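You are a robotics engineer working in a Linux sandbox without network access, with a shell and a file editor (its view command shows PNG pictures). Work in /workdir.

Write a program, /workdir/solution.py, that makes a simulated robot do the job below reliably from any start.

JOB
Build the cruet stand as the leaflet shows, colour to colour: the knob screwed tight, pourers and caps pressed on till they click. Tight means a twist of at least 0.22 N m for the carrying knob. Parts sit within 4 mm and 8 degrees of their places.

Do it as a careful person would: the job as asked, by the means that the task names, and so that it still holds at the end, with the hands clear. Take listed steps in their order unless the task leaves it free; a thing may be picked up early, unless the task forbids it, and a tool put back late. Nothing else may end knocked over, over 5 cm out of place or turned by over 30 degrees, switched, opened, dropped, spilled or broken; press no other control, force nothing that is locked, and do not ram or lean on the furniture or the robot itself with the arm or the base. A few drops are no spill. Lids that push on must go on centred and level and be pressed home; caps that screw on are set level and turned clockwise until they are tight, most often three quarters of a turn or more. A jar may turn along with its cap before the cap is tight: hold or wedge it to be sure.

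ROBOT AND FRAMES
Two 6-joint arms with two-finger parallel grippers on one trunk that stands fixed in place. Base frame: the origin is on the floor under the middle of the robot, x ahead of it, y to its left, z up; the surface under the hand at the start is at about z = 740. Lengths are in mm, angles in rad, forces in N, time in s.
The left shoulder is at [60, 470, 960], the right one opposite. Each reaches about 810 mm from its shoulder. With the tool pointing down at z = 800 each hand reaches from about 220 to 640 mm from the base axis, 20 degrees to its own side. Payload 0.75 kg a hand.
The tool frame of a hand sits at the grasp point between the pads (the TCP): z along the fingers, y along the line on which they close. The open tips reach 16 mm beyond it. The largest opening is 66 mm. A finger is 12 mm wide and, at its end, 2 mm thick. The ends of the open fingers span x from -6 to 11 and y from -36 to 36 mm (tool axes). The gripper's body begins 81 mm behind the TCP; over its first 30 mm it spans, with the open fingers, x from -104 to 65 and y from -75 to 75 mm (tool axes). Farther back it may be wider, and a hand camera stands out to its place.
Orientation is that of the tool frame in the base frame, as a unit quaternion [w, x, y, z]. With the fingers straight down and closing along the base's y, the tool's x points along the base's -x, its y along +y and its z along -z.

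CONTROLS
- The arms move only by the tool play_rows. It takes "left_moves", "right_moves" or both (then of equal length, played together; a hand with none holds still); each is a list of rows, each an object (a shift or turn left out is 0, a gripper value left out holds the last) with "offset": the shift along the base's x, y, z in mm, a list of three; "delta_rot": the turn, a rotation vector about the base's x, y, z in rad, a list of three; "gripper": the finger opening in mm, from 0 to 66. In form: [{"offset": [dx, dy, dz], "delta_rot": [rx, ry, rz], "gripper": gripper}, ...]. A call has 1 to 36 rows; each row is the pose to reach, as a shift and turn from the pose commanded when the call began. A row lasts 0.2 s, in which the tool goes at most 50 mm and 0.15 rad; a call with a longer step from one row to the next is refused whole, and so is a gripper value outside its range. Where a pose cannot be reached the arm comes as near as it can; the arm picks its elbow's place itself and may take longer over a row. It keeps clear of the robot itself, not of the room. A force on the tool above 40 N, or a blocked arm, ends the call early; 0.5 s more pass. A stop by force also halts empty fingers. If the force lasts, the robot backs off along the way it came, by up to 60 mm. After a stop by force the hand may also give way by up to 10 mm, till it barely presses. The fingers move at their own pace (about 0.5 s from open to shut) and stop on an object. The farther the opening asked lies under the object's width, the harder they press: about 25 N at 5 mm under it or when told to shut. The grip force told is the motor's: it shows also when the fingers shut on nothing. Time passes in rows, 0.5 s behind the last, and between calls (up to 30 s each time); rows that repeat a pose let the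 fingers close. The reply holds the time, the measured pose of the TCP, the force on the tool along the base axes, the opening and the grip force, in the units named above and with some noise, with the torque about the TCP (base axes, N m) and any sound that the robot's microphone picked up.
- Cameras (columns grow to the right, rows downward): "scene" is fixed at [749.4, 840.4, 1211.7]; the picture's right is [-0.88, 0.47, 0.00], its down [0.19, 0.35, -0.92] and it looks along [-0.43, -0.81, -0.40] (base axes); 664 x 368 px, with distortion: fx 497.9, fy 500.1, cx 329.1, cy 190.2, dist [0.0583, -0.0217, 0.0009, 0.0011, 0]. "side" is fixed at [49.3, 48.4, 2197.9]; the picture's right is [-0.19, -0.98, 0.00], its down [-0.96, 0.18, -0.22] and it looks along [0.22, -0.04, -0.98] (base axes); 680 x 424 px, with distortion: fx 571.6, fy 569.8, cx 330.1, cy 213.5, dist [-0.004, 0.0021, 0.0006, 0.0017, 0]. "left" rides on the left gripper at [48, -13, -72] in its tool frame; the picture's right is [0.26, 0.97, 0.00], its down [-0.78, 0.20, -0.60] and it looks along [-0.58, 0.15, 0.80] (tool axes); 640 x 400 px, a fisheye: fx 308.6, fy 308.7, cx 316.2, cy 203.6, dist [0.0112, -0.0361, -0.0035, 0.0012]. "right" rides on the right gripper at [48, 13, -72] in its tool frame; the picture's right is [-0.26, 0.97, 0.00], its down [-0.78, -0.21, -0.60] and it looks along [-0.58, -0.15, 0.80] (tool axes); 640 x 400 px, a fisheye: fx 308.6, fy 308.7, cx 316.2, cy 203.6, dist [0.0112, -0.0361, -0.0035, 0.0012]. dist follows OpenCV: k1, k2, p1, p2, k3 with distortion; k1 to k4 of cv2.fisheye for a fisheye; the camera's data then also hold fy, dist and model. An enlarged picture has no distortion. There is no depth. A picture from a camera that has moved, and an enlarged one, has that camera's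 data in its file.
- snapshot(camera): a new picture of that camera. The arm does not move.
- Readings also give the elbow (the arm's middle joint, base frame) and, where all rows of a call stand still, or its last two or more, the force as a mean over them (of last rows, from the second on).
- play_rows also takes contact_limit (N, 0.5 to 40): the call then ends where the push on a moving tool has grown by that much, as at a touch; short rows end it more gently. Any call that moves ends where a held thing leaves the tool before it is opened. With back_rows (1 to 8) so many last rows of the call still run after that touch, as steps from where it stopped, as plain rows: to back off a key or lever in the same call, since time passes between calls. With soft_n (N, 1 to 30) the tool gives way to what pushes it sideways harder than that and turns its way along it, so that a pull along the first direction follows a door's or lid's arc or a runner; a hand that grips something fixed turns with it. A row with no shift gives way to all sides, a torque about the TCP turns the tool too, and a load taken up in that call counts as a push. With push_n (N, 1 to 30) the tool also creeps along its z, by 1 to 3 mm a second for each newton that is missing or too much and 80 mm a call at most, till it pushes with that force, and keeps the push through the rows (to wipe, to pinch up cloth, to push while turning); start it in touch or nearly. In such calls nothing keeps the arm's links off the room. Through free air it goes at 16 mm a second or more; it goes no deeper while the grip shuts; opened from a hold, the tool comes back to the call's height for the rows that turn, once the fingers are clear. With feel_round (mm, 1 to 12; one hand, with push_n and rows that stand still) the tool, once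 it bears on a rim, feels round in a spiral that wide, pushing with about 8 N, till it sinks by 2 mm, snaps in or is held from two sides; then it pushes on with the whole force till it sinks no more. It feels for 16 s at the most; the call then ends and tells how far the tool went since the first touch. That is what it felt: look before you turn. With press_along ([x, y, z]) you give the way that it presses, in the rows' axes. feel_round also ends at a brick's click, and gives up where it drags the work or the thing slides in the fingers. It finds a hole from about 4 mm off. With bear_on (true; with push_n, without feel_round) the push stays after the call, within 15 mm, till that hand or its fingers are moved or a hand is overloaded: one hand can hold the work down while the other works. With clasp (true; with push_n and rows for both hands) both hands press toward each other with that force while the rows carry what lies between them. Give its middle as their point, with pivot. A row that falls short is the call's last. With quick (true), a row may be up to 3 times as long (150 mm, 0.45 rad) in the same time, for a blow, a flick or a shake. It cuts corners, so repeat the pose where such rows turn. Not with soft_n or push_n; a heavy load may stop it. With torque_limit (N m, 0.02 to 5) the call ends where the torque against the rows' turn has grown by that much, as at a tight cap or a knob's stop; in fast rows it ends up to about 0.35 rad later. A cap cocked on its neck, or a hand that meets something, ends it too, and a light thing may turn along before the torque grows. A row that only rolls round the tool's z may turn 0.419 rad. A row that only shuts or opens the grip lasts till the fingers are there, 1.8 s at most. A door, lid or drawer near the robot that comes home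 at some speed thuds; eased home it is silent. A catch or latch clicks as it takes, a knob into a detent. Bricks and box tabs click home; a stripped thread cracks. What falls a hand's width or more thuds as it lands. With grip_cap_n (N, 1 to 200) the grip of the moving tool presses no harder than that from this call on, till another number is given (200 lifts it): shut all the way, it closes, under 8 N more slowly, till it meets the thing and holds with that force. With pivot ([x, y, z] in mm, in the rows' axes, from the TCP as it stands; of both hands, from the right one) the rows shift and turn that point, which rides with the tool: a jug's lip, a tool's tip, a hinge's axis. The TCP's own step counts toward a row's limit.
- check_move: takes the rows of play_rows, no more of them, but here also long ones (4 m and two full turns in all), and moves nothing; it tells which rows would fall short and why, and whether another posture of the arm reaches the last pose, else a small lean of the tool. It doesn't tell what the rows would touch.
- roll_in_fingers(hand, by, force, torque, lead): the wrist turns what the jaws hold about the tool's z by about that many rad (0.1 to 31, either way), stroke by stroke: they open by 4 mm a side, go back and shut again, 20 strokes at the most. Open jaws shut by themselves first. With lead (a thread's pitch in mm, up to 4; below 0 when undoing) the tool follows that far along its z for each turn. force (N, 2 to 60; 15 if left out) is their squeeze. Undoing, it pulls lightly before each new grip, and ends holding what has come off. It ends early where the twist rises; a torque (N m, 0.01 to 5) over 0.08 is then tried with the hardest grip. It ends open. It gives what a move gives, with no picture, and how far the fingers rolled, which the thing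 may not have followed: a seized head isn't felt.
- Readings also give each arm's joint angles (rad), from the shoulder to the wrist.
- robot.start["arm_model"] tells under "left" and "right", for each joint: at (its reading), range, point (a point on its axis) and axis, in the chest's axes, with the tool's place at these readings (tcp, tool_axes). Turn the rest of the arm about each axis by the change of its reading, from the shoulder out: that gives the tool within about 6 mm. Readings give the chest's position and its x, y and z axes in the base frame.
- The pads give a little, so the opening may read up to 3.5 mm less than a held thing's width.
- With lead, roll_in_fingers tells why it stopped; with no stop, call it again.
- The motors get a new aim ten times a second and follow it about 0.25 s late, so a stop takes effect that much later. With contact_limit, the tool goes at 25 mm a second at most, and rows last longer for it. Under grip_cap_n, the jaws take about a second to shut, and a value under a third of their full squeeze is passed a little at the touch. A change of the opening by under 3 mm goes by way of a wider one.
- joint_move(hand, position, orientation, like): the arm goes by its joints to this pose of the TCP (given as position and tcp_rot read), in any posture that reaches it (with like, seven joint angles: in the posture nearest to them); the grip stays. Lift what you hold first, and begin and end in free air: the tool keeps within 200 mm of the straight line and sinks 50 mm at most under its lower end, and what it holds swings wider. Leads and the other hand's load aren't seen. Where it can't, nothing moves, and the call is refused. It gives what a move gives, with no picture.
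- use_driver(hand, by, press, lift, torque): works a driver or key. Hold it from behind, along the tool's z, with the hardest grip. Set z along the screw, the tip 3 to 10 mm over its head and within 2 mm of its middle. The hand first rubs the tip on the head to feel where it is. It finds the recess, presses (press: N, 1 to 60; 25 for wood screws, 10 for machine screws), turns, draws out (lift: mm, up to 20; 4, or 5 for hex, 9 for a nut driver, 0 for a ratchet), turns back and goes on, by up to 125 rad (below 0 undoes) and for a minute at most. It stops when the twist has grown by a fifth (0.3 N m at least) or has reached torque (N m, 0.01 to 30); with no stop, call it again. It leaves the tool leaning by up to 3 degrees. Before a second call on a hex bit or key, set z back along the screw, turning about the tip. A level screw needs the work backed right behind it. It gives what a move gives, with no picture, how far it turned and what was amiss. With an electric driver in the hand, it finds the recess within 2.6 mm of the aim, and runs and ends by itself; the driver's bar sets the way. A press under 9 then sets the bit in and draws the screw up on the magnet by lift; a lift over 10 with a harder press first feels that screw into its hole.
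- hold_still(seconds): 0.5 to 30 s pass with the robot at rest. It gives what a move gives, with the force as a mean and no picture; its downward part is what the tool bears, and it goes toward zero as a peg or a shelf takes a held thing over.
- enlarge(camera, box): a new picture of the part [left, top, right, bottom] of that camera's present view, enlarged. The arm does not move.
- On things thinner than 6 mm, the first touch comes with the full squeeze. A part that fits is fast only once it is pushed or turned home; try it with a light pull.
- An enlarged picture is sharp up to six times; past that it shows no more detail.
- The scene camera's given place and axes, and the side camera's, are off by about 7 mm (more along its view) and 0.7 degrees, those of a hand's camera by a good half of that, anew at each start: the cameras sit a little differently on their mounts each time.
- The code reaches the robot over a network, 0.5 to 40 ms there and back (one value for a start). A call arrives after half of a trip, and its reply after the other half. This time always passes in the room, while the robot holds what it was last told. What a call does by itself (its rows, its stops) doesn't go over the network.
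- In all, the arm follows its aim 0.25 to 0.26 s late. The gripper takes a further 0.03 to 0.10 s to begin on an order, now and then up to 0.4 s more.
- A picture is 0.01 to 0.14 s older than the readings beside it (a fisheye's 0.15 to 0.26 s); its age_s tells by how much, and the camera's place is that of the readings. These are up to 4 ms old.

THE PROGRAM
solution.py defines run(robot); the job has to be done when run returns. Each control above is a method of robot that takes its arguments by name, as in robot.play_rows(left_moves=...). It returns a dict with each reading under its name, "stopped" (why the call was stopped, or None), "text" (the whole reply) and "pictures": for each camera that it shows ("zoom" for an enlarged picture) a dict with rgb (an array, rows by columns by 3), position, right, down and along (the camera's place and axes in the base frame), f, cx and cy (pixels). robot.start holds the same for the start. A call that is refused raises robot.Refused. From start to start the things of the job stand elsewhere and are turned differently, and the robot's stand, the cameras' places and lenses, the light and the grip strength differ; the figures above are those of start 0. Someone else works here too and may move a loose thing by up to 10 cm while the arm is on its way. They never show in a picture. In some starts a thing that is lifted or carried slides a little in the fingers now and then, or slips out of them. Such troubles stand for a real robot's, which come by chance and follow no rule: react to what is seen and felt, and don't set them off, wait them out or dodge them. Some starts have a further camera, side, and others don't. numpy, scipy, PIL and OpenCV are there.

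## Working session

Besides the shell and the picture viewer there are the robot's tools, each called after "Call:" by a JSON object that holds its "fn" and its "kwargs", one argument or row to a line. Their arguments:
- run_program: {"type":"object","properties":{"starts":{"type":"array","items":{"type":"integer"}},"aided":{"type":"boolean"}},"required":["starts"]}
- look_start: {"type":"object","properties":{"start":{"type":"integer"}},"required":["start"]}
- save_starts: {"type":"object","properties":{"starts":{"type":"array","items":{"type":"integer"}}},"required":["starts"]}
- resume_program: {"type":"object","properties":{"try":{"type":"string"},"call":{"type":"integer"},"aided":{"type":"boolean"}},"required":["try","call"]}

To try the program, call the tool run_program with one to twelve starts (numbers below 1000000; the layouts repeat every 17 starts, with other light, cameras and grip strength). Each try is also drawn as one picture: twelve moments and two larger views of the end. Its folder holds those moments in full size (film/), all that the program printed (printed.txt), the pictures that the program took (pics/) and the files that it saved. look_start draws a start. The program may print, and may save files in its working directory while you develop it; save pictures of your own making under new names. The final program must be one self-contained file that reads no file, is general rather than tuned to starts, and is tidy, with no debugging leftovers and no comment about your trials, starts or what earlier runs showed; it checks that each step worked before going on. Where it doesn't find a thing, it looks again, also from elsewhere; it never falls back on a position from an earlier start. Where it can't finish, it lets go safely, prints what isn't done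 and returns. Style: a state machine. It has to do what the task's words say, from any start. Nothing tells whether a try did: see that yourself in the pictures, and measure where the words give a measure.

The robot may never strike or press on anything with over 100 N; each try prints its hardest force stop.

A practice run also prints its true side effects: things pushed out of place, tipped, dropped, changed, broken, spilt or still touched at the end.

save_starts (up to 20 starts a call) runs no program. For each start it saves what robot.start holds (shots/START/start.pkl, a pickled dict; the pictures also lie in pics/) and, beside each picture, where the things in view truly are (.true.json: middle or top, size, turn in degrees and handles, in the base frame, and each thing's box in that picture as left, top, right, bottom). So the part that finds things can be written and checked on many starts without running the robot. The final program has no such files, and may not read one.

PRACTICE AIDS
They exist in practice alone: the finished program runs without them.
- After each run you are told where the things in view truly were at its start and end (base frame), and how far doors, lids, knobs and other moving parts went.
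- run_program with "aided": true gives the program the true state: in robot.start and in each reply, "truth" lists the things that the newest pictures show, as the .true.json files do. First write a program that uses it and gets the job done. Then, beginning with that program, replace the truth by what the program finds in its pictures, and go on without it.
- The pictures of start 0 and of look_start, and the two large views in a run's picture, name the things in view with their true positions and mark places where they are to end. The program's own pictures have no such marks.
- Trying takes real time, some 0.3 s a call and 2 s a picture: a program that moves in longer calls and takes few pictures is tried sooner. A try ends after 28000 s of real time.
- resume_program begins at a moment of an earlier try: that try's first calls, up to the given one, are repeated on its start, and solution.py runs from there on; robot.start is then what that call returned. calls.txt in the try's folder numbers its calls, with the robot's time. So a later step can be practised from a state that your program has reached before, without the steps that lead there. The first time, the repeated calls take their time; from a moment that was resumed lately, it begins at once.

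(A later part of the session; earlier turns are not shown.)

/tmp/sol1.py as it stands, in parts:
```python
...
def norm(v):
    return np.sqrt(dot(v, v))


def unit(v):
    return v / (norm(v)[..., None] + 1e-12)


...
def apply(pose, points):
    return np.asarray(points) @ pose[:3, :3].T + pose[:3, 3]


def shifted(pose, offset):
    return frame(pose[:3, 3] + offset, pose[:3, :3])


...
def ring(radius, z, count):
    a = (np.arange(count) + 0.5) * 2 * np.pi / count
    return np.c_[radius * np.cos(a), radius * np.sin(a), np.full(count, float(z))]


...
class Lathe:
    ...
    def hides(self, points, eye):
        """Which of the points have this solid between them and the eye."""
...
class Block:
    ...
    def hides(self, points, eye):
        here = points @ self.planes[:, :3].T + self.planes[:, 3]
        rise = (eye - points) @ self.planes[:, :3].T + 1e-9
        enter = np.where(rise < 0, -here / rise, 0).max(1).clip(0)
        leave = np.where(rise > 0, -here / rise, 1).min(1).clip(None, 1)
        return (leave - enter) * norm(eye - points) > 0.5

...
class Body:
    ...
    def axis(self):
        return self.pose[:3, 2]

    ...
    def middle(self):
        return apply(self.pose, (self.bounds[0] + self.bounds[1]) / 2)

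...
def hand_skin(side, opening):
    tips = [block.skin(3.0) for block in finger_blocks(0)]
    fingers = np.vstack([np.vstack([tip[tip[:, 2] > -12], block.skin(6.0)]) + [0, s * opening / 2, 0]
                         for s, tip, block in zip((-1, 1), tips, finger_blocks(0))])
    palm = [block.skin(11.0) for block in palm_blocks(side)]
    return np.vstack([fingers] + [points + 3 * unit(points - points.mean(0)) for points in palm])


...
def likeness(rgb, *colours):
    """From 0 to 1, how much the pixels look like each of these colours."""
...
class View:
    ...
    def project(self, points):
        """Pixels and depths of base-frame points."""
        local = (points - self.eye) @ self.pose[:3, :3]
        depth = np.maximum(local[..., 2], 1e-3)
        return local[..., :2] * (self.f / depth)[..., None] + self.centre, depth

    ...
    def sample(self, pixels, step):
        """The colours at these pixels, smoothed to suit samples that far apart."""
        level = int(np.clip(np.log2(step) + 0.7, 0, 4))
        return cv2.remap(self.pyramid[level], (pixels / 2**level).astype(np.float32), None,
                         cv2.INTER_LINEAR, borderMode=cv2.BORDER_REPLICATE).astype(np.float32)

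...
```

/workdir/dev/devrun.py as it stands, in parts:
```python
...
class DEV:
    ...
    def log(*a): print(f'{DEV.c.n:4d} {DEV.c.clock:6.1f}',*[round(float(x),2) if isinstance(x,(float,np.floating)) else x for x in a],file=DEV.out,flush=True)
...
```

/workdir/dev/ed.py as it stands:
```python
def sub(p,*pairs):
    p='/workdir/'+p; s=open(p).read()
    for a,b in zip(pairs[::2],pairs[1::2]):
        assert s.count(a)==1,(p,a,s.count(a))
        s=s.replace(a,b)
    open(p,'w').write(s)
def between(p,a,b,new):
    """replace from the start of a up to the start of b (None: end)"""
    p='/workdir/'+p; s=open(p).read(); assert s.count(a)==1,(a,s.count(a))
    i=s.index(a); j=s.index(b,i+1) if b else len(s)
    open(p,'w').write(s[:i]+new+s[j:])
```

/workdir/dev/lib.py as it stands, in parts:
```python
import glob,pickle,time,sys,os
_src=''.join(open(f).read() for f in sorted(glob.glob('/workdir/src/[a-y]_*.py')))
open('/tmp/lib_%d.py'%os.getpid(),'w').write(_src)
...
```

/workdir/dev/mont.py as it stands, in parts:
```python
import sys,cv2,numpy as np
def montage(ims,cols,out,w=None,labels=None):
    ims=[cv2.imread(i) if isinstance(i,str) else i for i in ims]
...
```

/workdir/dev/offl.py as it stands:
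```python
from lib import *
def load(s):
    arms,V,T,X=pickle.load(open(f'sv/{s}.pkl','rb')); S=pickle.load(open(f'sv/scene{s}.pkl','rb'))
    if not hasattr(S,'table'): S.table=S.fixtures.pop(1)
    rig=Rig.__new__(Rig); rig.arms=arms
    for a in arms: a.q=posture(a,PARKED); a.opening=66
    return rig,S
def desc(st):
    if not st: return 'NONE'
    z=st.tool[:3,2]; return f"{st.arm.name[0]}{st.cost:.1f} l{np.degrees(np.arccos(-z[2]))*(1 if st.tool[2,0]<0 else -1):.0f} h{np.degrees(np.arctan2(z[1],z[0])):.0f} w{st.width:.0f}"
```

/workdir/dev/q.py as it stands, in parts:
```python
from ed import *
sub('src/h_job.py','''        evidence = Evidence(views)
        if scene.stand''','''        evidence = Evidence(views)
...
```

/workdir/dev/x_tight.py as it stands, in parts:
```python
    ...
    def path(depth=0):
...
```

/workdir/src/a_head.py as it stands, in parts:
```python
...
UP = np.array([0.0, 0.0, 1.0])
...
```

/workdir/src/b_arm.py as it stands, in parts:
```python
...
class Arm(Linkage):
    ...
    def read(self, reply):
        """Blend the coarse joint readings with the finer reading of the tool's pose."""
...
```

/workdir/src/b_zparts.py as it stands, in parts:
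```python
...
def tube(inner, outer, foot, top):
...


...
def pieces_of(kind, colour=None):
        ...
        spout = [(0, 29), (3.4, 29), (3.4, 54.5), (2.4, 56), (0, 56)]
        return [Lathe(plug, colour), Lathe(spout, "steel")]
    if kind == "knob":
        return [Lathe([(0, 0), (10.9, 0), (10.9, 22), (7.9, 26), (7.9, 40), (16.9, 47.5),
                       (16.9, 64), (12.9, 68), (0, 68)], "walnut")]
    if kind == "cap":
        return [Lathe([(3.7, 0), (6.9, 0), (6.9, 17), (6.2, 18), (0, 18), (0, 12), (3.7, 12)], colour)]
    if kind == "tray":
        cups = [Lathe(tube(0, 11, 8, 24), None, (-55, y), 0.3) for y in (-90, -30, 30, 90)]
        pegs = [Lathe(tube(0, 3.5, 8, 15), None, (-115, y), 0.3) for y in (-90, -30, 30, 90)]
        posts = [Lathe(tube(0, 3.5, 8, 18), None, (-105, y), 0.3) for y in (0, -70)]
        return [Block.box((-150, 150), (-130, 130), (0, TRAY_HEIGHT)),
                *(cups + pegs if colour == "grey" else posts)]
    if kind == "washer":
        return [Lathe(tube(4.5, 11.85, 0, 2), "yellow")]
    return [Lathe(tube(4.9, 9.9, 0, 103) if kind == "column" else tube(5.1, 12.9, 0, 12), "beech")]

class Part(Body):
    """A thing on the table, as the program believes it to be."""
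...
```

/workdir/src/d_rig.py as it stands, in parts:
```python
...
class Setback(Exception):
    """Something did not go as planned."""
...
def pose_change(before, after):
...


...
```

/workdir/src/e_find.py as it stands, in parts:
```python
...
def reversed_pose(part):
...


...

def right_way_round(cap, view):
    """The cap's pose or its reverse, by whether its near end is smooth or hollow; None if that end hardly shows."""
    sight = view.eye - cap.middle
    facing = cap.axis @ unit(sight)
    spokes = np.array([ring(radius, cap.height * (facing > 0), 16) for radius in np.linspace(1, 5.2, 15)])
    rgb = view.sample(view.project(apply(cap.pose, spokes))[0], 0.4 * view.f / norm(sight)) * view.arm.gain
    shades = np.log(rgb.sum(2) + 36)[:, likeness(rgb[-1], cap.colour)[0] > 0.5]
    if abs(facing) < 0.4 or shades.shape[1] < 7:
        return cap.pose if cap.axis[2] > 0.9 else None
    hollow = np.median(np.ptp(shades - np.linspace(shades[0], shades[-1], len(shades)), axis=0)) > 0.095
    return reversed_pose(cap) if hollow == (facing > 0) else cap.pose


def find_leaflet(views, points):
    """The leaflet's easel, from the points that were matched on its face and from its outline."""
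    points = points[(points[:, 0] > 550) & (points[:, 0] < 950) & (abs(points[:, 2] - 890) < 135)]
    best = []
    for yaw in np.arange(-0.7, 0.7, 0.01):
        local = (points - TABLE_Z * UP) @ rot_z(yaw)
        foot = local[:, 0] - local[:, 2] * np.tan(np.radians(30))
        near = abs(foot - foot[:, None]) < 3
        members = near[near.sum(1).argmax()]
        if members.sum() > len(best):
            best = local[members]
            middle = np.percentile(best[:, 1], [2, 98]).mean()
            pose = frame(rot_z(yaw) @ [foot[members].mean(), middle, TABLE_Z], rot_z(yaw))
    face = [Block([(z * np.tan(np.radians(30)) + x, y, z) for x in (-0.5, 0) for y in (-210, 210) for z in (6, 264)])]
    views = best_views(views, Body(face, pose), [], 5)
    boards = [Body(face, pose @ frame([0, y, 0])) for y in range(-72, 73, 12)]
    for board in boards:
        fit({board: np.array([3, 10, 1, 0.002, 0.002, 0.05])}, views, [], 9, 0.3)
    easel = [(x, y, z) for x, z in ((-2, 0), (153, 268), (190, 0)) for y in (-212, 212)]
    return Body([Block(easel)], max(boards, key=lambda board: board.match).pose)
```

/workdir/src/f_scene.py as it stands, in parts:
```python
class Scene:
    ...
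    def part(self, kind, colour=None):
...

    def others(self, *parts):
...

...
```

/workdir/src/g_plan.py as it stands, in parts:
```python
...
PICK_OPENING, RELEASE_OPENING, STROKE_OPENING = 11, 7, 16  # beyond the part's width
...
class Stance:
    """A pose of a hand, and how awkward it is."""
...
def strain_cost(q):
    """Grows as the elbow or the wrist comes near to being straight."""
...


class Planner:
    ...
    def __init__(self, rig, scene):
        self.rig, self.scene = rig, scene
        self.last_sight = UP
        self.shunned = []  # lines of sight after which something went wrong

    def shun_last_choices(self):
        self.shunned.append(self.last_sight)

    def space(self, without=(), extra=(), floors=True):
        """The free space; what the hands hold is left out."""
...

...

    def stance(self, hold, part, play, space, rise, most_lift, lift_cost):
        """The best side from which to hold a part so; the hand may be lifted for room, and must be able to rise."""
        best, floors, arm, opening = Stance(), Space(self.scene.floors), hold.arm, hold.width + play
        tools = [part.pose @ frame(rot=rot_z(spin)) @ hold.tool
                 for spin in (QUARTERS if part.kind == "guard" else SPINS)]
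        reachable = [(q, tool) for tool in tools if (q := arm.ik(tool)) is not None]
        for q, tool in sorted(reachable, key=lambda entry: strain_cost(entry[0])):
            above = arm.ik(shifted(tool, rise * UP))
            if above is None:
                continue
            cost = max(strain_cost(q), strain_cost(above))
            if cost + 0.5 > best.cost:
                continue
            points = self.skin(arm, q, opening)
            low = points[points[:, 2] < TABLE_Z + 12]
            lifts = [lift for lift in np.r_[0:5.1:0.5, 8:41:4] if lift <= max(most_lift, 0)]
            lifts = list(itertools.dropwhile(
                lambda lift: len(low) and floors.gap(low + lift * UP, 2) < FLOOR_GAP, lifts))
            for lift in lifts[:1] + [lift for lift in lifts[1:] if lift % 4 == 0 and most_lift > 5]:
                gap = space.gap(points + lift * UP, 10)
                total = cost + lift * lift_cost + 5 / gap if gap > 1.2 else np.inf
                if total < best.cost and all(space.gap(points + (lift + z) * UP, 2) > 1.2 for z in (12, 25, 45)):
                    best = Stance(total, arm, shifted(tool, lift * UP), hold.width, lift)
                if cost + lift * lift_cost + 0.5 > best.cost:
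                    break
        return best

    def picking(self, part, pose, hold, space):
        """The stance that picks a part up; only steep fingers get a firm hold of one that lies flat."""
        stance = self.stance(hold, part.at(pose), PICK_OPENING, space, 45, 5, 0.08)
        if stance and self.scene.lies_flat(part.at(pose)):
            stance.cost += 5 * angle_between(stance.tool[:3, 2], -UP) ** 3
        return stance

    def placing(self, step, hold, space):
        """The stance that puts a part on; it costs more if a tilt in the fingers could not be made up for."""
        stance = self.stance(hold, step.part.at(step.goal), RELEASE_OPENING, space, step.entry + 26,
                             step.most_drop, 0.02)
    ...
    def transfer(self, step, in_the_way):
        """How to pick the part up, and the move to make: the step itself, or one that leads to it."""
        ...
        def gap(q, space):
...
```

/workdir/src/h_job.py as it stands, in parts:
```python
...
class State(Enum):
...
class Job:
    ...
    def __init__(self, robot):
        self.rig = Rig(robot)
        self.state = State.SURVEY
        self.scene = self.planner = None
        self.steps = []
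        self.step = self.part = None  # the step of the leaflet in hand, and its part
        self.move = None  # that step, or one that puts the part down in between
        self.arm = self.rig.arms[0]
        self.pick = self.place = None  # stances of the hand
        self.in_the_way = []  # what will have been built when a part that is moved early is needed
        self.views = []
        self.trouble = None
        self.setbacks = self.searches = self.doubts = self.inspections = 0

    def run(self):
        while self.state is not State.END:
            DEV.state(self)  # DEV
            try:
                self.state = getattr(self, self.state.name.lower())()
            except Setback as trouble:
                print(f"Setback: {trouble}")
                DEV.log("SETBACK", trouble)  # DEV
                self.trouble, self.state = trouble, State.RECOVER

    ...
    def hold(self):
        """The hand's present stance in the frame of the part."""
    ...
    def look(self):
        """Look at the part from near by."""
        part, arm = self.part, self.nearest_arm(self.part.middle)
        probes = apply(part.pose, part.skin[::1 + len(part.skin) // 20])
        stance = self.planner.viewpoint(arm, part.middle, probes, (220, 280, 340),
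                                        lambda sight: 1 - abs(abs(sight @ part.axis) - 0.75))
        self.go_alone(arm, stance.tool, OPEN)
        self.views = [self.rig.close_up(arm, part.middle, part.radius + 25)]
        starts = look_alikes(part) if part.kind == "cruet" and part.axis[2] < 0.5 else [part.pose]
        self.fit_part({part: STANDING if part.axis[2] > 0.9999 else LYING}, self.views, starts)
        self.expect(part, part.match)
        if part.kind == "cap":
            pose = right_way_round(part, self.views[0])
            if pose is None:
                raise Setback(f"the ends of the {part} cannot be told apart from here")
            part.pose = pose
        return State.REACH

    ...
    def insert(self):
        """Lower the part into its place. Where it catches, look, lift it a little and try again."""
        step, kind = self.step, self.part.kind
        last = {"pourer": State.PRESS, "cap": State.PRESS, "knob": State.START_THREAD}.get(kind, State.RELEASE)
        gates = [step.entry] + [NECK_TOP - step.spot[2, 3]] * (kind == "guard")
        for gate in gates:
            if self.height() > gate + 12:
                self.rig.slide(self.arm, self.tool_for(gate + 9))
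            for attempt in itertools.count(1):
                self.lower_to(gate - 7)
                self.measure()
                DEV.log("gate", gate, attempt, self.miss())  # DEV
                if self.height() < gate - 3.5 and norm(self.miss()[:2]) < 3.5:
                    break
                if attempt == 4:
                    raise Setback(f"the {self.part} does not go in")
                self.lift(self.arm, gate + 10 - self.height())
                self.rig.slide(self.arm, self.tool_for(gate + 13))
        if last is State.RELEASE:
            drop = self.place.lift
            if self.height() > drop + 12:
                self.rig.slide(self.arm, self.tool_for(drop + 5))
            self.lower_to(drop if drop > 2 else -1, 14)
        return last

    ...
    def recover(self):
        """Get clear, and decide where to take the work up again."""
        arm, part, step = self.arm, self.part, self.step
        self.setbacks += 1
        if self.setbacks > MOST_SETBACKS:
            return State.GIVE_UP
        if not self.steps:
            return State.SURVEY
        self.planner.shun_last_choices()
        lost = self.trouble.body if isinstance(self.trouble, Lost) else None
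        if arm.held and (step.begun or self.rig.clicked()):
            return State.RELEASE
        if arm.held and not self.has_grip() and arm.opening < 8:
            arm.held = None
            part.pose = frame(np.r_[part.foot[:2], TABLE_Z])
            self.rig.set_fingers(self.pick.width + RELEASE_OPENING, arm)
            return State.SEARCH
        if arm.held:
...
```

View /workdir/dev/a.png

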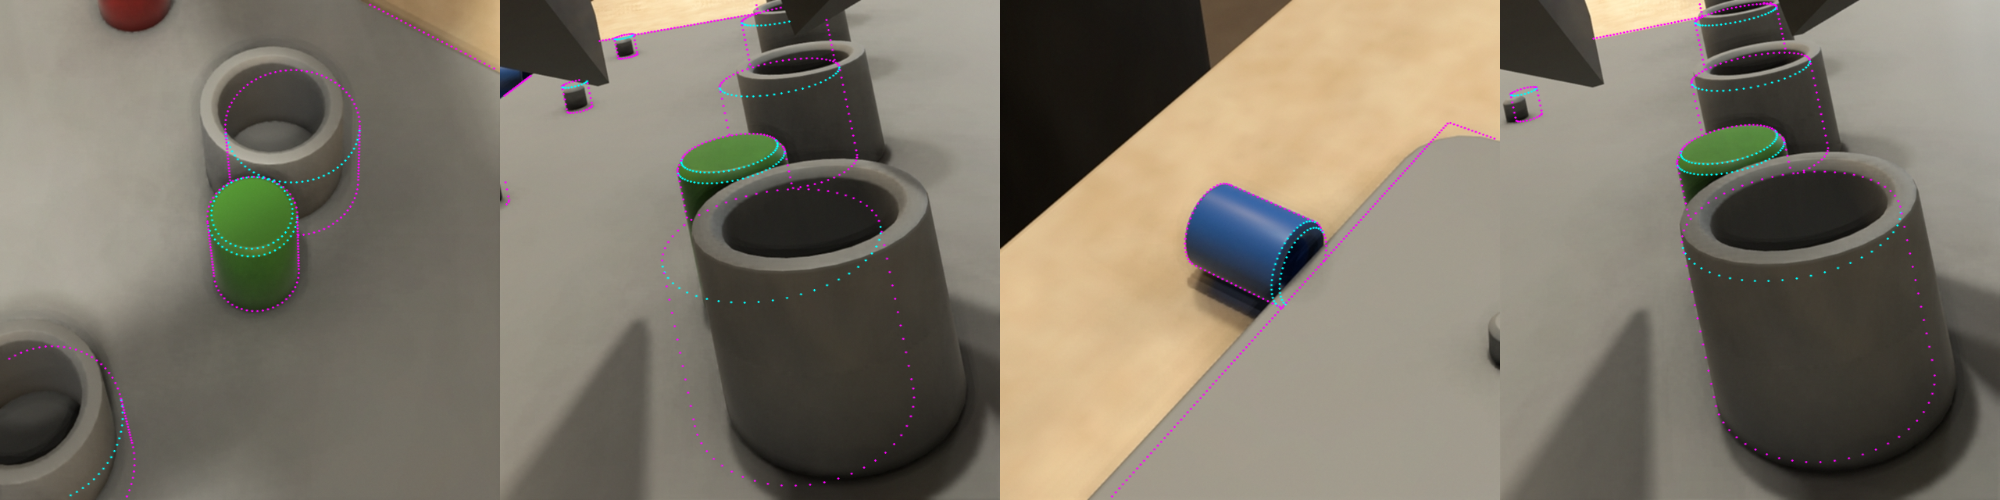

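```bash
cd /workdir/dev; export OMP_NUM_THREADS=1 OPENBLAS_NUM_THREADS=1; cat t13.py | head -50; cat > t21.py <<'E'
import lib; from lib import *
import glob
rows=[];T=[]
for d in sorted(glob.glob('../runs/02[4-7]_*')):
    try: L=open(d+'/log.txt').read().split('\n')
    except: continue
    for l in L:
        if ' look | ' in l and ' cap ' in l:
            n=int(l.split()[0]); f=f'{d}/look/{n:04d}_look.pkl'
            if not os.path.exists(f): continue
            views,bodies,before,screens,sh=pickle.load(open(f,'rb'))
            rows.append((d[-3:],n,views[0],bodies[0],sh[0]))
print(len(rows)); pickle.dump(rows,open('caps2.pkl','wb'))
E
sed -i '1a import os' t21.py; python t21.py
```

```text
from offl import *
o=[]
for f in sorted(glob.glob('../runs/0[12]*/look/*_look.pkl')+glob.glob('../runs/0[12]*/look/*_reach.pkl')+glob.glob('../runs/0[12]*/look/*_check.pkl')):
    if f[8:11]<'019': continue
    views,bodies,before,screens,sh=pickle.load(open(f,'rb')); cap=bodies[0]
    if cap.kind=='cap' and cap.match>.5:
        view=views[-1]; facing = cap.axis @ unit(view.eye - cap.middle)
        points = np.array([ring(radius, cap.height * (facing > 0), 16) for radius in np.linspace(1,5.2,15)])
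        rgb = view.sample(view.project(apply(cap.pose, points)-sh[-1])[0], 0.4*view.f/norm(view.eye-cap.middle)) * view.arm.gain
        shown=likeness(rgb[-1],cap.colour)[0]>.5
        if abs(facing)<.4 or shown.sum()<7: continue
        L=np.log(rgb.sum(2)+36)[:,shown]; L=L-np.linspace(L[0],L[-1],15)
        o.append((round(float(np.median(np.ptp(L,axis=0))),3),f[17:20]+f[26:32],'lying' if cap.axis[2]<.9 else '',round(float(facing),1)))
o.sort(); print(len(o),[x[0] for x in o[::10]]); print(*o[-22:],sep='\n'); print([x for x in o if x[2]])
87
```

```bash
cd /workdir/dev; export OMP_NUM_THREADS=1 OPENBLAS_NUM_THREADS=1; cat > t22.py <<'E'
import lib; from lib import *
rows=pickle.load(open('caps2.pkl','rb')); T=[]
for s,n,view,cap,sh in rows:
    if cap.axis[2]>0.9: continue
    sight = view.eye - cap.middle
    facing = cap.axis @ unit(sight)
    spokes = np.array([ring(radius, cap.height * (facing > 0), 16) for radius in np.linspace(1, 5.2, 15)])
    px=view.project(apply(cap.pose, spokes))[0]
    rgb = view.sample(px, 0.4 * view.f / norm(sight)) * view.arm.gain
    shades = np.log(rgb.sum(2) + 36)[:, likeness(rgb[-1], cap.colour)[0] > 0.5]
    v=np.median(np.ptp(shades - np.linspace(shades[0], shades[-1], len(shades)), axis=0)) if shades.shape[1] else -1
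    c=view.project(cap.middle[None])[0][0].astype(int); r=int(16*view.f/norm(sight))
    im=np.ascontiguousarray(view.rgb[...,::-1]); im=cv2.resize(im[c[1]-r:c[1]+r,c[0]-r:c[0]+r],(300,300),interpolation=cv2.INTER_CUBIC)
    for p in px[[0,-1]].reshape(-1,2): cv2.circle(im,tuple(((p-c+r)*150/r).astype(int).tolist()),1,(255,0,255),-1)
    cv2.putText(im,f'{s}/{n} f{facing:.2f} n{shades.shape[1]} v{v:.3f} m{cap.match:.2f}',(2,14),0,.45,(255,255,255),1); T.append(im)
T+=[T[0]*0]*(-len(T)%6)
cv2.imwrite('a.png',np.vstack([np.hstack(T[i:i+6]) for i in range(0,len(T),6)]))
E
python t22.py
```

```text
(no output)
```

View /workdir/dev/a.png

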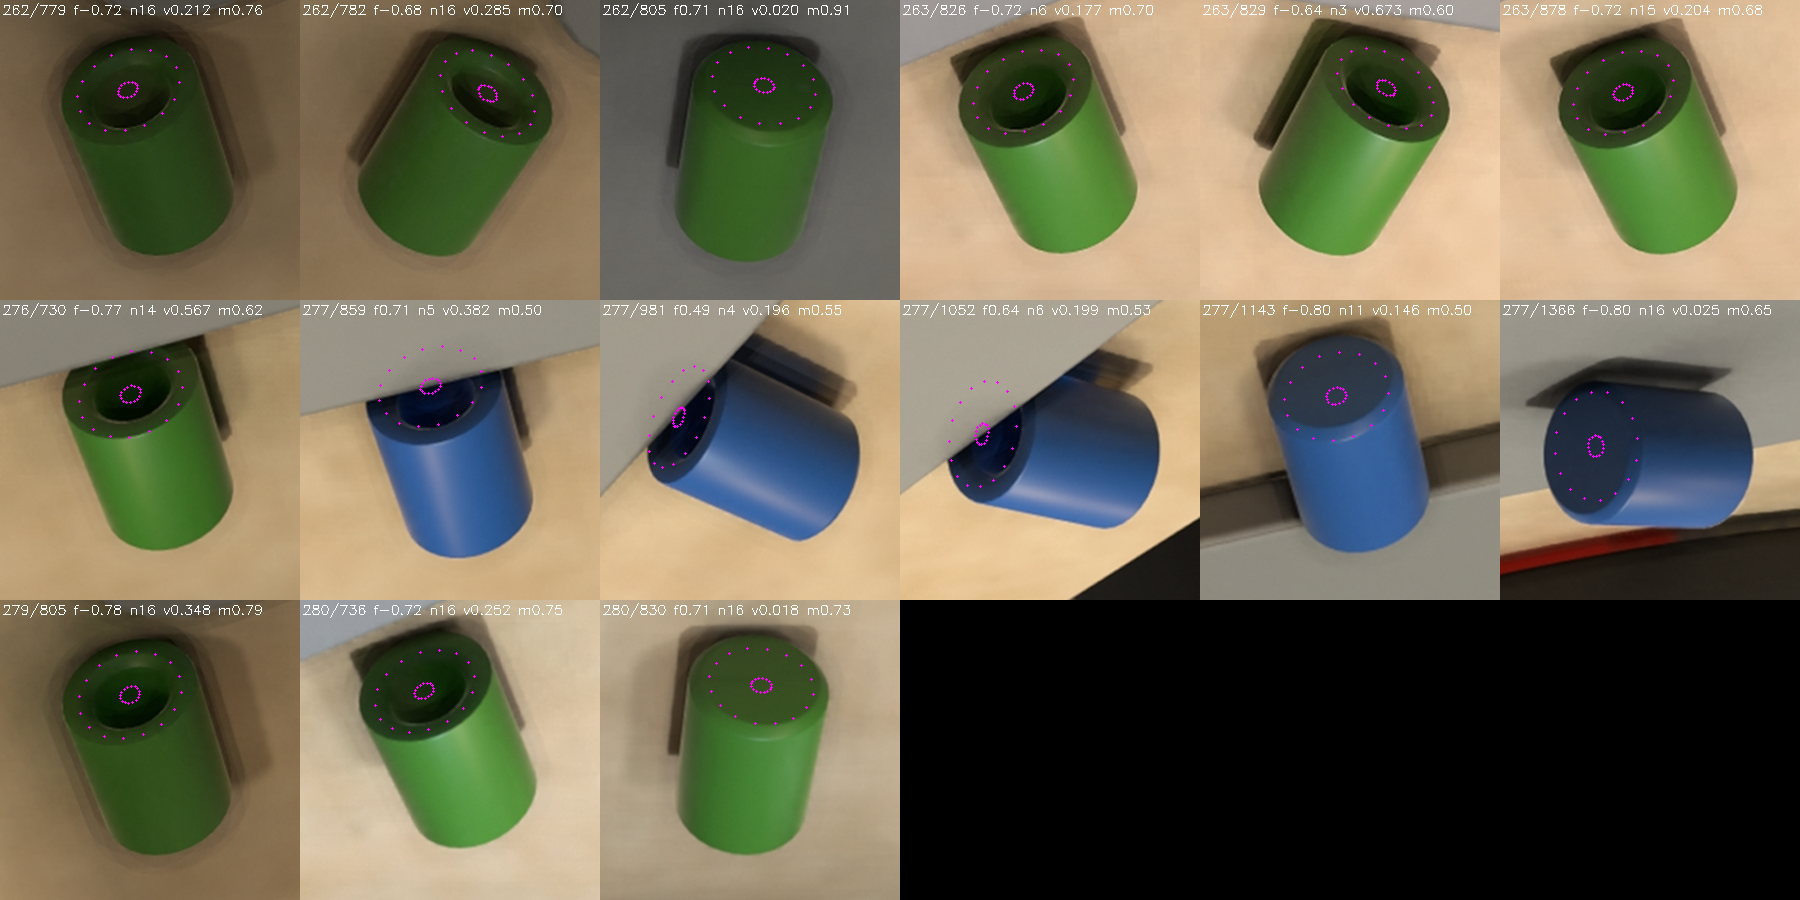

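```bash
cd /workdir/dev; export OMP_NUM_THREADS=1 OPENBLAS_NUM_THREADS=1; cat > t23.py <<'E'
import lib; from lib import *
import glob
rows=pickle.load(open('caps2.pkl','rb')); o=[]
trays={}
for s,n,view,cap,sh in rows:
    if s not in trays:
        f=sorted(glob.glob(f'../runs/02*start{s}/ck/*.pkl'),key=lambda f:int(f.split('/')[-1][:-4]))
        trays[s]=pickle.load(open(f[-1],'rb')).scene.trays if f else []
    sight = view.eye - cap.middle
    facing = cap.axis @ unit(sight)
    res=[]
    for slide in (-0.8,0,0.8):
        spokes = np.array([ring(radius, cap.height * (facing > 0)+slide, 16) for radius in np.linspace(1, 5.2, 15)])
        P=apply(cap.pose, spokes)
        rgb = view.sample(view.project(P)[0], 0.4 * view.f / norm(sight)) * view.arm.gain
        hid=np.zeros(P.shape[:2],bool)
        for t in trays[s]: hid|=t.hides(P.reshape(-1,3)-1.2*UP,view.eye).reshape(hid.shape)
        shades = np.log(rgb.sum(2) + 36)[:, ~hid.any(0)]
        v=np.median(np.ptp(shades - np.linspace(shades[0], shades[-1], len(shades)), axis=0)) if shades.shape[1] else -1
        res.append((round(float(v),3),shades.shape[1]))
    o.append((min(r[0] for r in res),s,n,'lying' if cap.axis[2]<.9 else '',round(float(facing),2),res))
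o.sort(); print([x[0] for x in o[::6]]); print(*[x for x in o[:-14] if x[3]],sep='\n'); print(); print(*o[-14:],sep='\n')
E
python t23.py
```

```text
[-1.0, 0.006, 0.007, 0.008, 0.009, 0.009, 0.01, 0.01, 0.011, 0.012, 0.012, 0.014, 0.016, 0.184, 0.326]
(-1.0, '277', 981, 'lying', 0.49, [(-1.0, 0), (-1.0, 0), (-1.0, 0)])
(-1.0, '277', 1052, 'lying', 0.64, [(-1.0, 0), (-1.0, 0), (-1.0, 0)])
(0.014, '280', 830, 'lying', 0.71, [(0.022, 16), (0.018, 16), (0.014, 16)])

(0.016, '282', 961, '', 0.68, [(0.023, 16), (0.016, 16), (0.018, 16)])
(0.018, '278', 785, '', 0.68, [(0.019, 16), (0.019, 16), (0.018, 16)])
(0.02, '262', 805, 'lying', 0.71, [(0.027, 16), (0.02, 16), (0.024, 16)])
(0.023, '277', 1143, 'lying', -0.8, [(0.023, 16), (0.031, 16), (0.051, 16)])
(0.025, '277', 1366, 'lying', -0.8, [(0.042, 16), (0.025, 16), (0.037, 16)])
(0.184, '280', 736, 'lying', -0.72, [(0.184, 16), (0.252, 16), (0.282, 16)])
(0.191, '262', 779, 'lying', -0.72, [(0.2, 15), (0.197, 15), (0.191, 16)])
(0.219, '263', 878, 'lying', -0.72, [(0.219, 16), (0.247, 16), (0.301, 16)])
(0.22, '263', 829, 'lying', -0.64, [(0.22, 16), (0.239, 16), (0.337, 16)])
(0.251, '263', 826, 'lying', -0.72, [(0.251, 16), (0.263, 16), (0.313, 16)])
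(0.285, '262', 782, 'lying', -0.68, [(0.309, 16), (0.285, 16), (0.342, 16)])
(0.326, '279', 805, 'lying', -0.78, [(0.349, 14), (0.348, 14), (0.326, 16)])
(0.423, '277', 859, 'lying', 0.71, [(0.583, 4), (0.423, 4), (0.491, 4)])
(0.516, '276', 730, 'lying', -0.77, [(0.692, 11), (0.641, 12), (0.516, 13)])
```

```bash
cd /workdir; for s in 279 281; do echo "### $s"; awk '/== START_THREAD/,/knob is not tight/' runs/027_start$s/log.txt | grep -v " twist (" | cut -c1-170 | tail -42; done
```

```text
### 279
 464  598.6 == START_THREAD knob real 1129
 465  599.9 lower 0 aimed 3.83 [-0.8  0.5 -7.5] [0.3, -1.5, 7.9]
 466  600.8 lower 0 aimed 0.33 [-1.2  0.9 -7.4] [-4.7, 8.5, 7.3]
 467  601.7 lower 0 aimed -3.17 [-1.1  0.7 -7.3] [0.5, -0.6, 10.7]
 469  609.9 == RELEASE knob real 1152
 472  613.1 == COME_BACK knob real 1155
 472  613.1 watch l-0.7 l43 h-100 w0
 475  617.0 stand | stand m0.75 d[-0.1 -0.2 -0.4] t0.0 
 475  617.0 back r-34.1 l42 h48 w34
 476  620.4 == CHECK knob real 1162
 479  621.4 check | knob m0.86/0.83/0.87 d[0. 0. 7.] t0.4 | stand m0.00/0.00/0.00 d[0. 0. 0.] t0.0 | collar m0.90/0.83/0.91 d[-0.3  0.2 -0. ] t0.0 | link [ 0.2  1.2 -0.5]
 479  621.4 checked [-0.2 -0.2 -7. ] 0.42
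 479  621.4 == SCREW knob real 1166
 482  628.5 closed 32.6 33.1 34
 483  636.2 stroke 160 [-2.1 -1.4  0.5] 0.12
 486  644.8 closed 32.6 33.2 34
 487  652.1 stroke 160 [-2.2 -1.1  0.4] 0.17
 490  660.2 closed 32.8 33.6 34
 491  667.7 stroke 160 [-1.9 -1.1  0.4] 0.1
 494  675.8 closed 32.7 32.7 34
 495  681.5 stroke 160 [-2.6 -1.2  0.4] 0.12
 498  690.2 closed 32.6 32.5 34
 499  695.9 stroke 160 [-2.  -1.4  0.5] 0.11
 502  704.5 closed 32.9 32.9 34
 503  710.2 stroke 160 [-2.  -1.7  0.7] 0.21
 506  718.2 closed 32.3 33.1 34
 507  725.8 stroke 160 [-1.9 -1.3  0.4] 0.1
 510  733.9 closed 32.7 32.8 34
 511  735.3 !! play_rows ['stopped in row 4 (right hand): the torque grew by the amount asked; the commanded pose is now the measured one']
 513  736.8 == TIGHTEN knob real 1312
 517  747.9 twister r0.0 l70 h108 w0
 519  755.5 twister l0.0 l36 h-60 w0
 526  768.5 twists 0.05 [0.38, 0.38] [0.43]
 530  774.3 twists 0.05 [0.38, 0.38, 0.39] [0.43, 0.39]
 534  780.0 twists 0.04 [0.38, 0.38, 0.39, 0.4] [0.43, 0.39, 0.44]
 536  789.5 SETBACK the knob is not tight yet
### 281
 553  700.9 == START_THREAD knob real 1179
 554  702.2 lower 0 aimed 3.85 [-0.6  0.6 -7.4] [-1.0, 2.0, 7.2]
 555  703.2 lower 0 aimed 0.35 [-1.   0.5 -7.2] [3.3, -1.5, 12.4]
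 556  704.1 lower 0 aimed -3.15 [-1.1  0.8 -7.3] [-5.5, 6.3, 8.3]
 558  712.4 == RELEASE knob real 1201
 561  716.0 == COME_BACK knob real 1205
 561  716.0 watch r-0.8 l54 h100 w0
 564  719.1 stand | stand m0.59 d[-0.1  0.1 -0.7] t0.1 
 564  719.1 back l-28.1 l42 h-44 w34
 565  723.2 == CHECK knob real 1212
 568  724.3 check | knob m0.84/0.84/0.79 d[-0.1  0.5  7.1] t0.5 | stand m0.00/0.00/0.00 d[0. 0. 0.] t0.0 | collar m0.91/0.83/0.91 d[-0.1  0.6  0. ] t0.0 | link [-0.1 -1.7
 568  724.3 checked [-0.1 -0.3 -7.1] 0.51
 568  724.3 == SCREW knob real 1215
 571  730.5 closed 32.9 32.9 34
 572  737.9 stroke 136 [-1.  -0.4 -0.3] 0.23
 575  745.1 closed 32.8 32.9 34
 576  750.9 stroke 136 [-1.2 -0.9 -0.1] 0.2
 579  758.6 closed 32.6 32.3 34
 580  764.8 stroke 136 [-0.9 -0.3 -0.4] 0.26
 583  772.1 closed 32.3 32.9 34
 584  779.0 stroke 136 [-1.2 -0.7  0.1] 0.26
 587  786.8 closed 32.7 33.2 34
 588  792.6 stroke 136 [-1.1 -0.1 -0.1] 0.24
 591  799.9 closed 32.9 33.1 34
 592  806.8 stroke 136 [-1.4 -0.3 -0.2] 0.23
 595  814.7 closed 32.7 33.2 34
 596  822.5 stroke 136 [-1.  -0.8 -0.2] 0.29
 599  829.7 closed 32.8 33.0 34
 600  831.0 !! play_rows ['stopped in row 4 (left hand): the torque grew by the amount asked; the commanded pose is now the measured one']
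 602  832.5 == TIGHTEN knob real 1351
 606  843.6 twister r0.0 l70 h91 w0
 608  850.7 twister l0.0 l48 h-70 w0
 615  863.9 twists 0.03 [0.39, 0.41] [0.44]
 619  869.8 twists 0.09 [0.39, 0.41, 0.36] [0.44, 0.5]
 623  876.0 twists 0.09 [0.39, 0.41, 0.36, 0.41] [0.44, 0.5, 0.39]
 625  885.3 SETBACK the knob is not tight yet
```

```bash
cd /workdir/dev; export OMP_NUM_THREADS=1 OPENBLAS_NUM_THREADS=1; cp -r ../src src_027; cat ed.py; cat p1.py; cat > e1.py <<'E'
from ed import *
between('src/e_find.py','def right_way_round(','def find_leaflet(','''def right_way_round(cap, view, screens):
    """The cap's pose or its reverse, by whether its near end is smooth or hollow; None if that end hardly shows."""
    sight = view.eye - cap.middle
    facing = cap.axis @ unit(sight)
    spokes = apply(cap.pose, [ring(radius, cap.height * (facing > 0), 16) for radius in np.linspace(1, 5.2, 15)])
    spokes = spokes[:, ~np.any([screen.hides(spokes[-1] - UP, view.eye) for screen in [*screens, *view.hands]], 0)]
    if abs(facing) < 0.4 or spokes.shape[1] < 7:
        return cap.pose if cap.axis[2] > 0.9 else None
    shades = np.log(view.sample(view.project(spokes)[0], 0.4 * view.f / norm(sight)) @ view.arm.gain + 36)
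    hollow = np.median(np.ptp(shades - np.linspace(shades[0], shades[-1], len(shades)), axis=0)) > 0.1
    return reversed_pose(cap) if hollow == (facing > 0) else cap.pose


''')
sub('src/h_job.py','right_way_round(part, self.views[0])','right_way_round(part, self.views[0], self.scene.others(part) + self.scene.trays)')
sub('src/b_zparts.py','tube(0, 11, 8, 24)','tube(0, 11.7, 8, 25)')
E
python e1.py; grep -n "def apply" -A4 ../src/a_head.py; grep -n "def hands" -B1 -A6 ../src/c_view.py;  grep -n "def sample" -B1 -A10 ../src/c_view.py
```

```text
def sub(p,*pairs):
    p='/workdir/'+p; s=open(p).read()
    for a,b in zip(pairs[::2],pairs[1::2]):
        assert s.count(a)==1,(p,a,s.count(a))
        s=s.replace(a,b)
    open(p,'w').write(s)
def between(p,a,b,new):
    """replace from the start of a up to the start of b (None: end)"""
    p='/workdir/'+p; s=open(p).read(); assert s.count(a)==1,(a,s.count(a))
    i=s.index(a); j=s.index(b,i+1) if b else len(s)
    open(p,'w').write(s[:i]+new+s[j:])
from offl import *
for s in map(int,sys.argv[1:]):
    rig,S=load(s); P=Planner(rig,S); steps=leaflet_steps(S); t=time.time(); out=[]
    for i,a in ((0,0),(9,1),(13,1)): steps[i:i+4]=sorted(steps[i:i+4],key=lambda st:-norm(apply(S.stand.pose,[*SEAT_SPOTS[st.part.colour],0])-rig.arms[a].shoulder))
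    for st in steps:
        m=f'{st.part.kind[:4]}{(st.part.colour or " ")[0]}'
        for k in range(3 if st.part.pose is not None else 0):
            t0=time.time()
            try: b,mv=P.transfer(st,[])
            except Setback as e: out.append(m+' FAIL'); break
            m+=' '+desc(b)
            if mv is st:
                if k or b.cost>2: out.append(m)
                break
            m+=f' -> {mv.goal[:3,3].round()} {mv.goal[:3,2].round(1)} ({time.time()-t0:.0f}s)'; st.part.pose=mv.goal
        else: out.append(m+' LOOP')
        st.part.pose=st.goal
    print(s%17,f'{time.time()-t:.0f}s',' | '.join(out),flush=True)
86:def apply(pose, points):
87-    return np.asarray(points) @ pose[:3, :3].T + pose[:3, 3]
88-
89-
90-def shifted(pose, offset):
64-    @property
65:    def hands(self):
66-        return [hand_body(self.arm, self.tool, self.opening), *self.other_hand]
67-
68-    @property
69-    def blur(self):
70-        """The size of the finest detail, in pixels."""
71-        return max(1.0, self.f / 1400)
76-
77:    def sample(self, pixels, step):
78-        """The colours at these pixels, smoothed to suit samples that far apart."""
79-        level = int(np.clip(np.log2(step) + 0.7, 0, 4))
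80-        return cv2.remap(self.pyramid[level], (pixels / 2**level).astype(np.float32), None,
81-                         cv2.INTER_LINEAR, borderMode=cv2.BORDER_REPLICATE).astype(np.float32)
82-
83-    def rays(self, pixels):
84-        local = np.c_[(pixels - self.centre) / self.f, np.ones(len(pixels))]
85-        return unit(local) @ self.pose[:3, :3].T
86-
87-
```

```bash
cd /workdir/dev; export OMP_NUM_THREADS=1 OPENBLAS_NUM_THREADS=1; cat > e2.py <<'E'
from ed import *
sub('src/g_plan.py','''        self.shunned = []  # lines of sight after which something went wrong
''','''        self.shunned = []  # lines of sight after which something went wrong
        self.failed_grips = []  # tool poses
''',
'''    def stance(self, hold, part, play, space, rise, most_lift, lift_cost):''',
'''    def stance(self, hold, part, play, space, rise, most_lift, lift_cost, drawback=lambda tool: 0):''',
'''            cost = max(strain_cost(q), strain_cost(above))
            if cost + 0.5 > best.cost:
                continue
''','''            cost = max(strain_cost(q), strain_cost(above))
            if cost + 0.5 > best.cost:
                continue
            cost += drawback(tool)
''',
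'''        """The stance that picks a part up; only steep fingers get a firm hold of one that lies flat."""
        stance = self.stance(hold, part.at(pose), PICK_OPENING, space, 45, 5, 0.08)
''','''        """The stance that picks a part up; only steep fingers get a firm hold of one that lies flat."""
        def drawback(tool):
            """Something else between the fingers, and grips like this one that have failed."""
            changes = [pose_change(tool, failed) for failed in self.failed_grips]
            pinched = -space.gap(apply(tool, hand_skin(hold.arm.side, hold.width + 2)), 0)
            return 1.5 * pinched + 2 * sum(norm(shift) < 15 and norm(turn) < 0.5 for shift, turn in changes)

        stance = self.stance(hold, part.at(pose), PICK_OPENING, space, 45, 5, 0.08, drawback)
''')
sub('src/h_job.py','''        self.trouble = None
''','''        self.trouble = self.interrupted = None  # the last setback, and the state that it broke off
''','self.trouble, self.state = trouble, State.RECOVER','self.trouble, self.interrupted, self.state = trouble, self.state, State.RECOVER',
'''        self.planner.shun_last_choices()
''','''        self.planner.shun_last_sight()
        if self.interrupted is State.GRASP:
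            self.planner.failed_grips.append(self.pick.tool)
''',
'''raise Setback(f"the {self.part} does not go in")''','''raise (Awry if kind == "cap" else Setback)(f"the {self.part} does not go in")''')
sub('src/g_plan.py','def shun_last_choices','def shun_last_sight')
E
python e2.py; cat > t24.py <<'E'
from offl import *
R='../runs/027_start277/'
job=pickle.load(open(R+'ck/846.pkl','rb')); P=job.planner; P.failed_grips=[]
job.scene.trays=[Part('tray',t.colour,t.pose) for t in job.scene.trays]
for k in range(5):
    t=time.time(); b,mv=P.transfer(job.step,[]); print(desc(b),mv is job.step,round(time.time()-t,1)); P.failed_grips.append(b.tool)
rows=pickle.load(open('caps2.pkl','rb'))
for s,n,view,cap,sh in rows:
    r=right_way_round(cap,view,job.scene.trays if s=='277' else [])
    if r is None or r is not cap.pose: print(s,n,None if r is None else 'flip')
E
python t24.py; (python p1.py 170 171 172 173 174 175 176 177 178 > p1a.txt & python p1.py 179 180 181 182 183 184 185 186 > p1b.txt; wait); cat p1a.txt p1b.txt | cut -c1-420
```

```text
r3.6 l42 h-84 w14 True 12.2
r4.3 l-45 h-74 w14 True 10.1
r1.3 l0 h-109 w14 False 10.6
r1.5 l-0 h-109 w14 False 9.5
r5.6 l42 h-84 w14 True 12.8
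277 859 flip
277 981 flip
277 1052 flip
277 1143 flip
277 1366 flip
Still running in the background as job /tmp/bash_jobs.1000/7bd77d64a62e (pid 9643).
```

```bash
cd /workdir/dev; cat > e3.py <<'E'
from ed import *
sub('src/e_find.py','''    spokes = spokes[:, ~np.any([screen.hides(spokes[-1] - UP, view.eye) for screen in [*screens, *view.hands]], 0)]
''','''    hidden = [screen.hides(ends - UP, view.eye) for screen in [*screens, *view.hands] for ends in spokes[[0, -1]]]
    spokes = spokes[:, ~np.any(hidden, 0)]
''')
E
python e3.py; sleep 60; cat p1a.txt p1b.txt | cut -c1-420; uptime; ps aux --sort=-%cpu | head -5 | cut -c1-150
```

```text
0 61s coll  l3.0 l-45 h156 w26 | capb r2.1 l-45 h-178 w14 | capy r2.4 l-30 h-137 w14 | capr FAIL
1 49s coll  l3.2 l-30 h-151 w26 | pourb r0.8 l42 h-178 w27 -> [340.  50. 740.] [0. 0. 1.] (3s) l0.8 l30 h20 w27 | capb r3.7 l60 h111 w14
2 62s cruer l0.9 l30 h-1 w48 -> [313. 350. 764.] [0. 1. 0.] (9s) l0.7 l-48 h-90 w48 | coll  l3.3 l54 h-78 w26 | capr r2.5 l-30 h67 w14 | capy r2.1 l-45 h66 w14
3 60s coll  l2.7 l-45 h-100 w26 | capb r4.3 l-45 h84 w14 | capr r2.1 l-15 h102 w14
4 70s capg r4.0 l-7 h-9 w14 | capy r2.3 l-15 h-178 w14
5 41s coll  l3.1 l-30 h133 w26 | capb r3.2 l-12 h178 w14 | capy r2.5 l-45 h25 w14
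6 50s coll  l3.0 l-30 h155 w26 | poury r4.3 l29 h137 w27 | capr r2.1 l-45 h-42 w14
7 89s coll  l3.2 l-30 h162 w26 | capb r2.2 l-45 h-58 w14 | capg r7.8 l-31 h-102 w14 -> [ 445. -207.  754.] [-0.7  0.7  0. ] (12s) r3.7 l0 h135 w14 | capy r2.0 l10 h170 w14
8 89s coll  l3.2 l-45 h-179 w26 | capg r5.7 l3 h-164 w14 | capb r1.3 l0 h-12 w14 -> [ 492. -275.  748.] [0. 0. 1.] (12s) r1.4 l-45 h-60 w14
9 48s coll  l3.5 l-30 h122 w26 | pourg r0.8 l30 h93 w27 -> [394. -75. 740.] [0. 0. 1.] (3s) l0.8 l30 h-40 w27 | capb r2.9 l54 h-51 w14
10 47s cruer l1.0 l40 h7 w48 -> [396.  85. 764.] [-0.7 -0.7  0. ] (5s) l0.8 l-31 h28 w48 | coll  l2.6 l-60 h42 w26 | capb r2.1 l-45 h129 w14 | capg r2.5 l-30 h59 w14
11 58s coll  l3.1 l-45 h155 w26 | capb r2.4 l-30 h-59 w14 | capr r2.3 l10 h28 w14
12 77s coll  l2.5 l-28 h-83 w26 | capy r6.2 l-2 h-44 w14
13 63s coll  l2.3 l10 h87 w26 | capb r3.7 l48 h59 w14 | capy l2.5 l10 h-62 w14 | capr r2.2 l-15 h80 w14
14 72s coll  l3.6 l54 h-111 w26 | capr r3.4 l-30 h178 w14 | capb r3.4 l20 h129 w14 | capy r5.5 l-3 h-55 w14
15 61s cruer l0.8 l30 h-9 w48 -> [350. -40. 764.] [-0.7 -0.7  0. ] (6s) r0.8 l-12 h-14 w48 | coll  l3.2 l-30 h170 w26 | capg r2.7 l54 h-93 w14 | capb r2.3 l54 h-70 w14 | capr r4.9 l-3 h-135 w14
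16 67s coll  l3.2 l-30 h145 w26 | capg r2.5 l-45 h177 w14 | capb r3.2 l-47 h108 w14 | capr r2.1 l-15 h-120 w14
 02:18:39 up 10:56,  0 users,  load average: 0.93, 1.48, 1.51
USER       PID %CPU %MEM    VSZ   RSS TTY      STAT START   TIME COMMAND
root         1  0.6  0.3  66716 14336 ?        S<Ll Dec22   4:07 /process_api --firecracker-init --addr 0.0.0.0:2024 --max-ws-buffer-size 32768 --bloc
root      3889  0.6  0.0      0     0 ?        I    Dec22   2:53 [kdamond.0]
root      9109  0.0  0.0      0     0 ?        I    02:02   0:00 [kworker/0:1-events]
```

```bash
cd /workdir/dev; export OMP_NUM_THREADS=1 OPENBLAS_NUM_THREADS=1; head -5 lib.py; cat offl.py; sed -i "s#'/workdir/src/#os.environ.get('SRC','/workdir/src')+'/#" lib.py; grep -n "import os" lib.py; head -5 lib.py
```

```text
import glob,pickle,time,sys,os
_src=''.join(open(f).read() for f in sorted(glob.glob('/workdir/src/[a-y]_*.py')))
open('/tmp/lib_%d.py'%os.getpid(),'w').write(_src)
exec(compile(_src,'/tmp/lib_%d.py'%os.getpid(),'exec'))
np.set_printoptions(precision=2,suppress=True,linewidth=200)
from lib import *
def load(s):
    arms,V,T,X=pickle.load(open(f'sv/{s}.pkl','rb')); S=pickle.load(open(f'sv/scene{s}.pkl','rb'))
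    if not hasattr(S,'table'): S.table=S.fixtures.pop(1)
    rig=Rig.__new__(Rig); rig.arms=arms
    for a in arms: a.q=posture(a,PARKED); a.opening=66
    return rig,S
def desc(st):
    if not st: return 'NONE'
    z=st.tool[:3,2]; return f"{st.arm.name[0]}{st.cost:.1f} l{np.degrees(np.arccos(-z[2]))*(1 if st.tool[2,0]<0 else -1):.0f} h{np.degrees(np.arctan2(z[1],z[0])):.0f} w{st.width:.0f}"
import glob,pickle,time,sys,os
_src=''.join(open(f).read() for f in sorted(glob.glob(os.environ.get('SRC','/workdir/src')+'/[a-y]_*.py')))
open('/tmp/lib_%d.py'%os.getpid(),'w').write(_src)
exec(compile(_src,'/tmp/lib_%d.py'%os.getpid(),'exec'))
np.set_printoptions(precision=2,suppress=True,linewidth=200)
```

```bash
cd /workdir/dev; export OMP_NUM_THREADS=1 OPENBLAS_NUM_THREADS=1; (SRC=/workdir/dev/src_027 python p1.py 170 171 176 > p1c.txt & SRC=/workdir/dev/src_027 python p1.py 179 177 178 > p1d.txt; wait); cat p1c.txt p1d.txt | cut -c1-420
```

```text
0 52s coll  l3.2 l30 h-154 w26 | capb r2.1 l-45 h-178 w14 | capy r2.4 l-30 h-137 w14 | capr FAIL
1 44s coll  l3.4 l48 h29 w26 | pourb r0.8 l42 h-178 w27 -> [340.  50. 740.] [0. 0. 1.] (2s) l0.8 l30 h20 w27 | capb r3.7 l60 h111 w14
6 42s coll  l3.3 l42 h-115 w26 | poury r3.4 l33 h128 w27 | capr r2.1 l-45 h-42 w14
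9 43s coll  l3.4 l54 h-167 w26 | pourg r0.8 l30 h93 w27 -> [394. -75. 740.] [0. 0. 1.] (2s) l0.8 l30 h-40 w27 | capb r2.9 l54 h-51 w14
7 57s coll  l3.3 l48 h-168 w26 | capb r2.2 l-45 h-58 w14 | capg r3.8 l21 h-103 w14 -> [ 448. -200.  754.] [-1.  0.  0.] (6s) r3.4 l-36 h-0 w14 | capy r2.0 l10 h170 w14
8 50s coll  l3.5 l30 h91 w26 | capg r3.6 l9 h99 w14 | capb r2.7 l54 h80 w14
```

```bash
cd /workdir/dev; export OMP_NUM_THREADS=1 OPENBLAS_NUM_THREADS=1; cat > e4.py <<'E'
from ed import *
sub('src/g_plan.py','''            cost += drawback(tool)
''','','''                if total < best.cost and all(space.gap(points + (lift + z) * UP, 2) > 1.2 for z in (12, 25, 45)):
                    best = Stance(total, arm, shifted(tool, lift * UP), hold.width, lift)
''','''                if total < best.cost and all(space.gap(points + (lift + z) * UP, 2) > 1.2 for z in (12, 25, 45)):
                    lifted = shifted(tool, lift * UP)
                    best = min(best, Stance(total + drawback(lifted), arm, lifted, hold.width, lift))
''')
E
python e4.py; python t24.py; (python p1.py 171 176 > p1c.txt & python p1.py 177 178 > p1d.txt; wait); cat p1c.txt p1d.txt | cut -c1-420
```

```text
r3.6 l42 h-84 w14 True 7.4
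r4.3 l-45 h-74 w14 True 6.9
r1.3 l0 h-109 w14 False 7.4
r1.5 l-0 h-109 w14 False 6.9
r5.6 l42 h-84 w14 True 6.0
277 859 flip
277 981 flip
277 1052 flip
277 1143 flip
277 1366 flip
1 38s coll  l3.4 l48 h29 w26 | pourb r0.8 l42 h-178 w27 -> [340.  50. 740.] [0. 0. 1.] (2s) l0.8 l30 h20 w27 | capb r3.7 l60 h111 w14
6 41s coll  l3.3 l42 h-115 w26 | poury r3.4 l33 h128 w27 | capr r2.1 l-45 h-42 w14
7 46s coll  l3.3 l48 h-168 w26 | capb r2.2 l-45 h-58 w14 | capg r3.8 l21 h-103 w14 -> [ 448. -200.  754.] [-1.  0.  0.] (4s) r3.4 l-36 h-0 w14 | capy r2.0 l10 h170 w14
8 61s coll  l3.5 l30 h91 w26 | capg r3.6 l9 h99 w14 | capb r1.3 l0 h-12 w14 -> [ 492. -275.  748.] [0. 0. 1.] (8s) r1.4 l-45 h-60 w14
```

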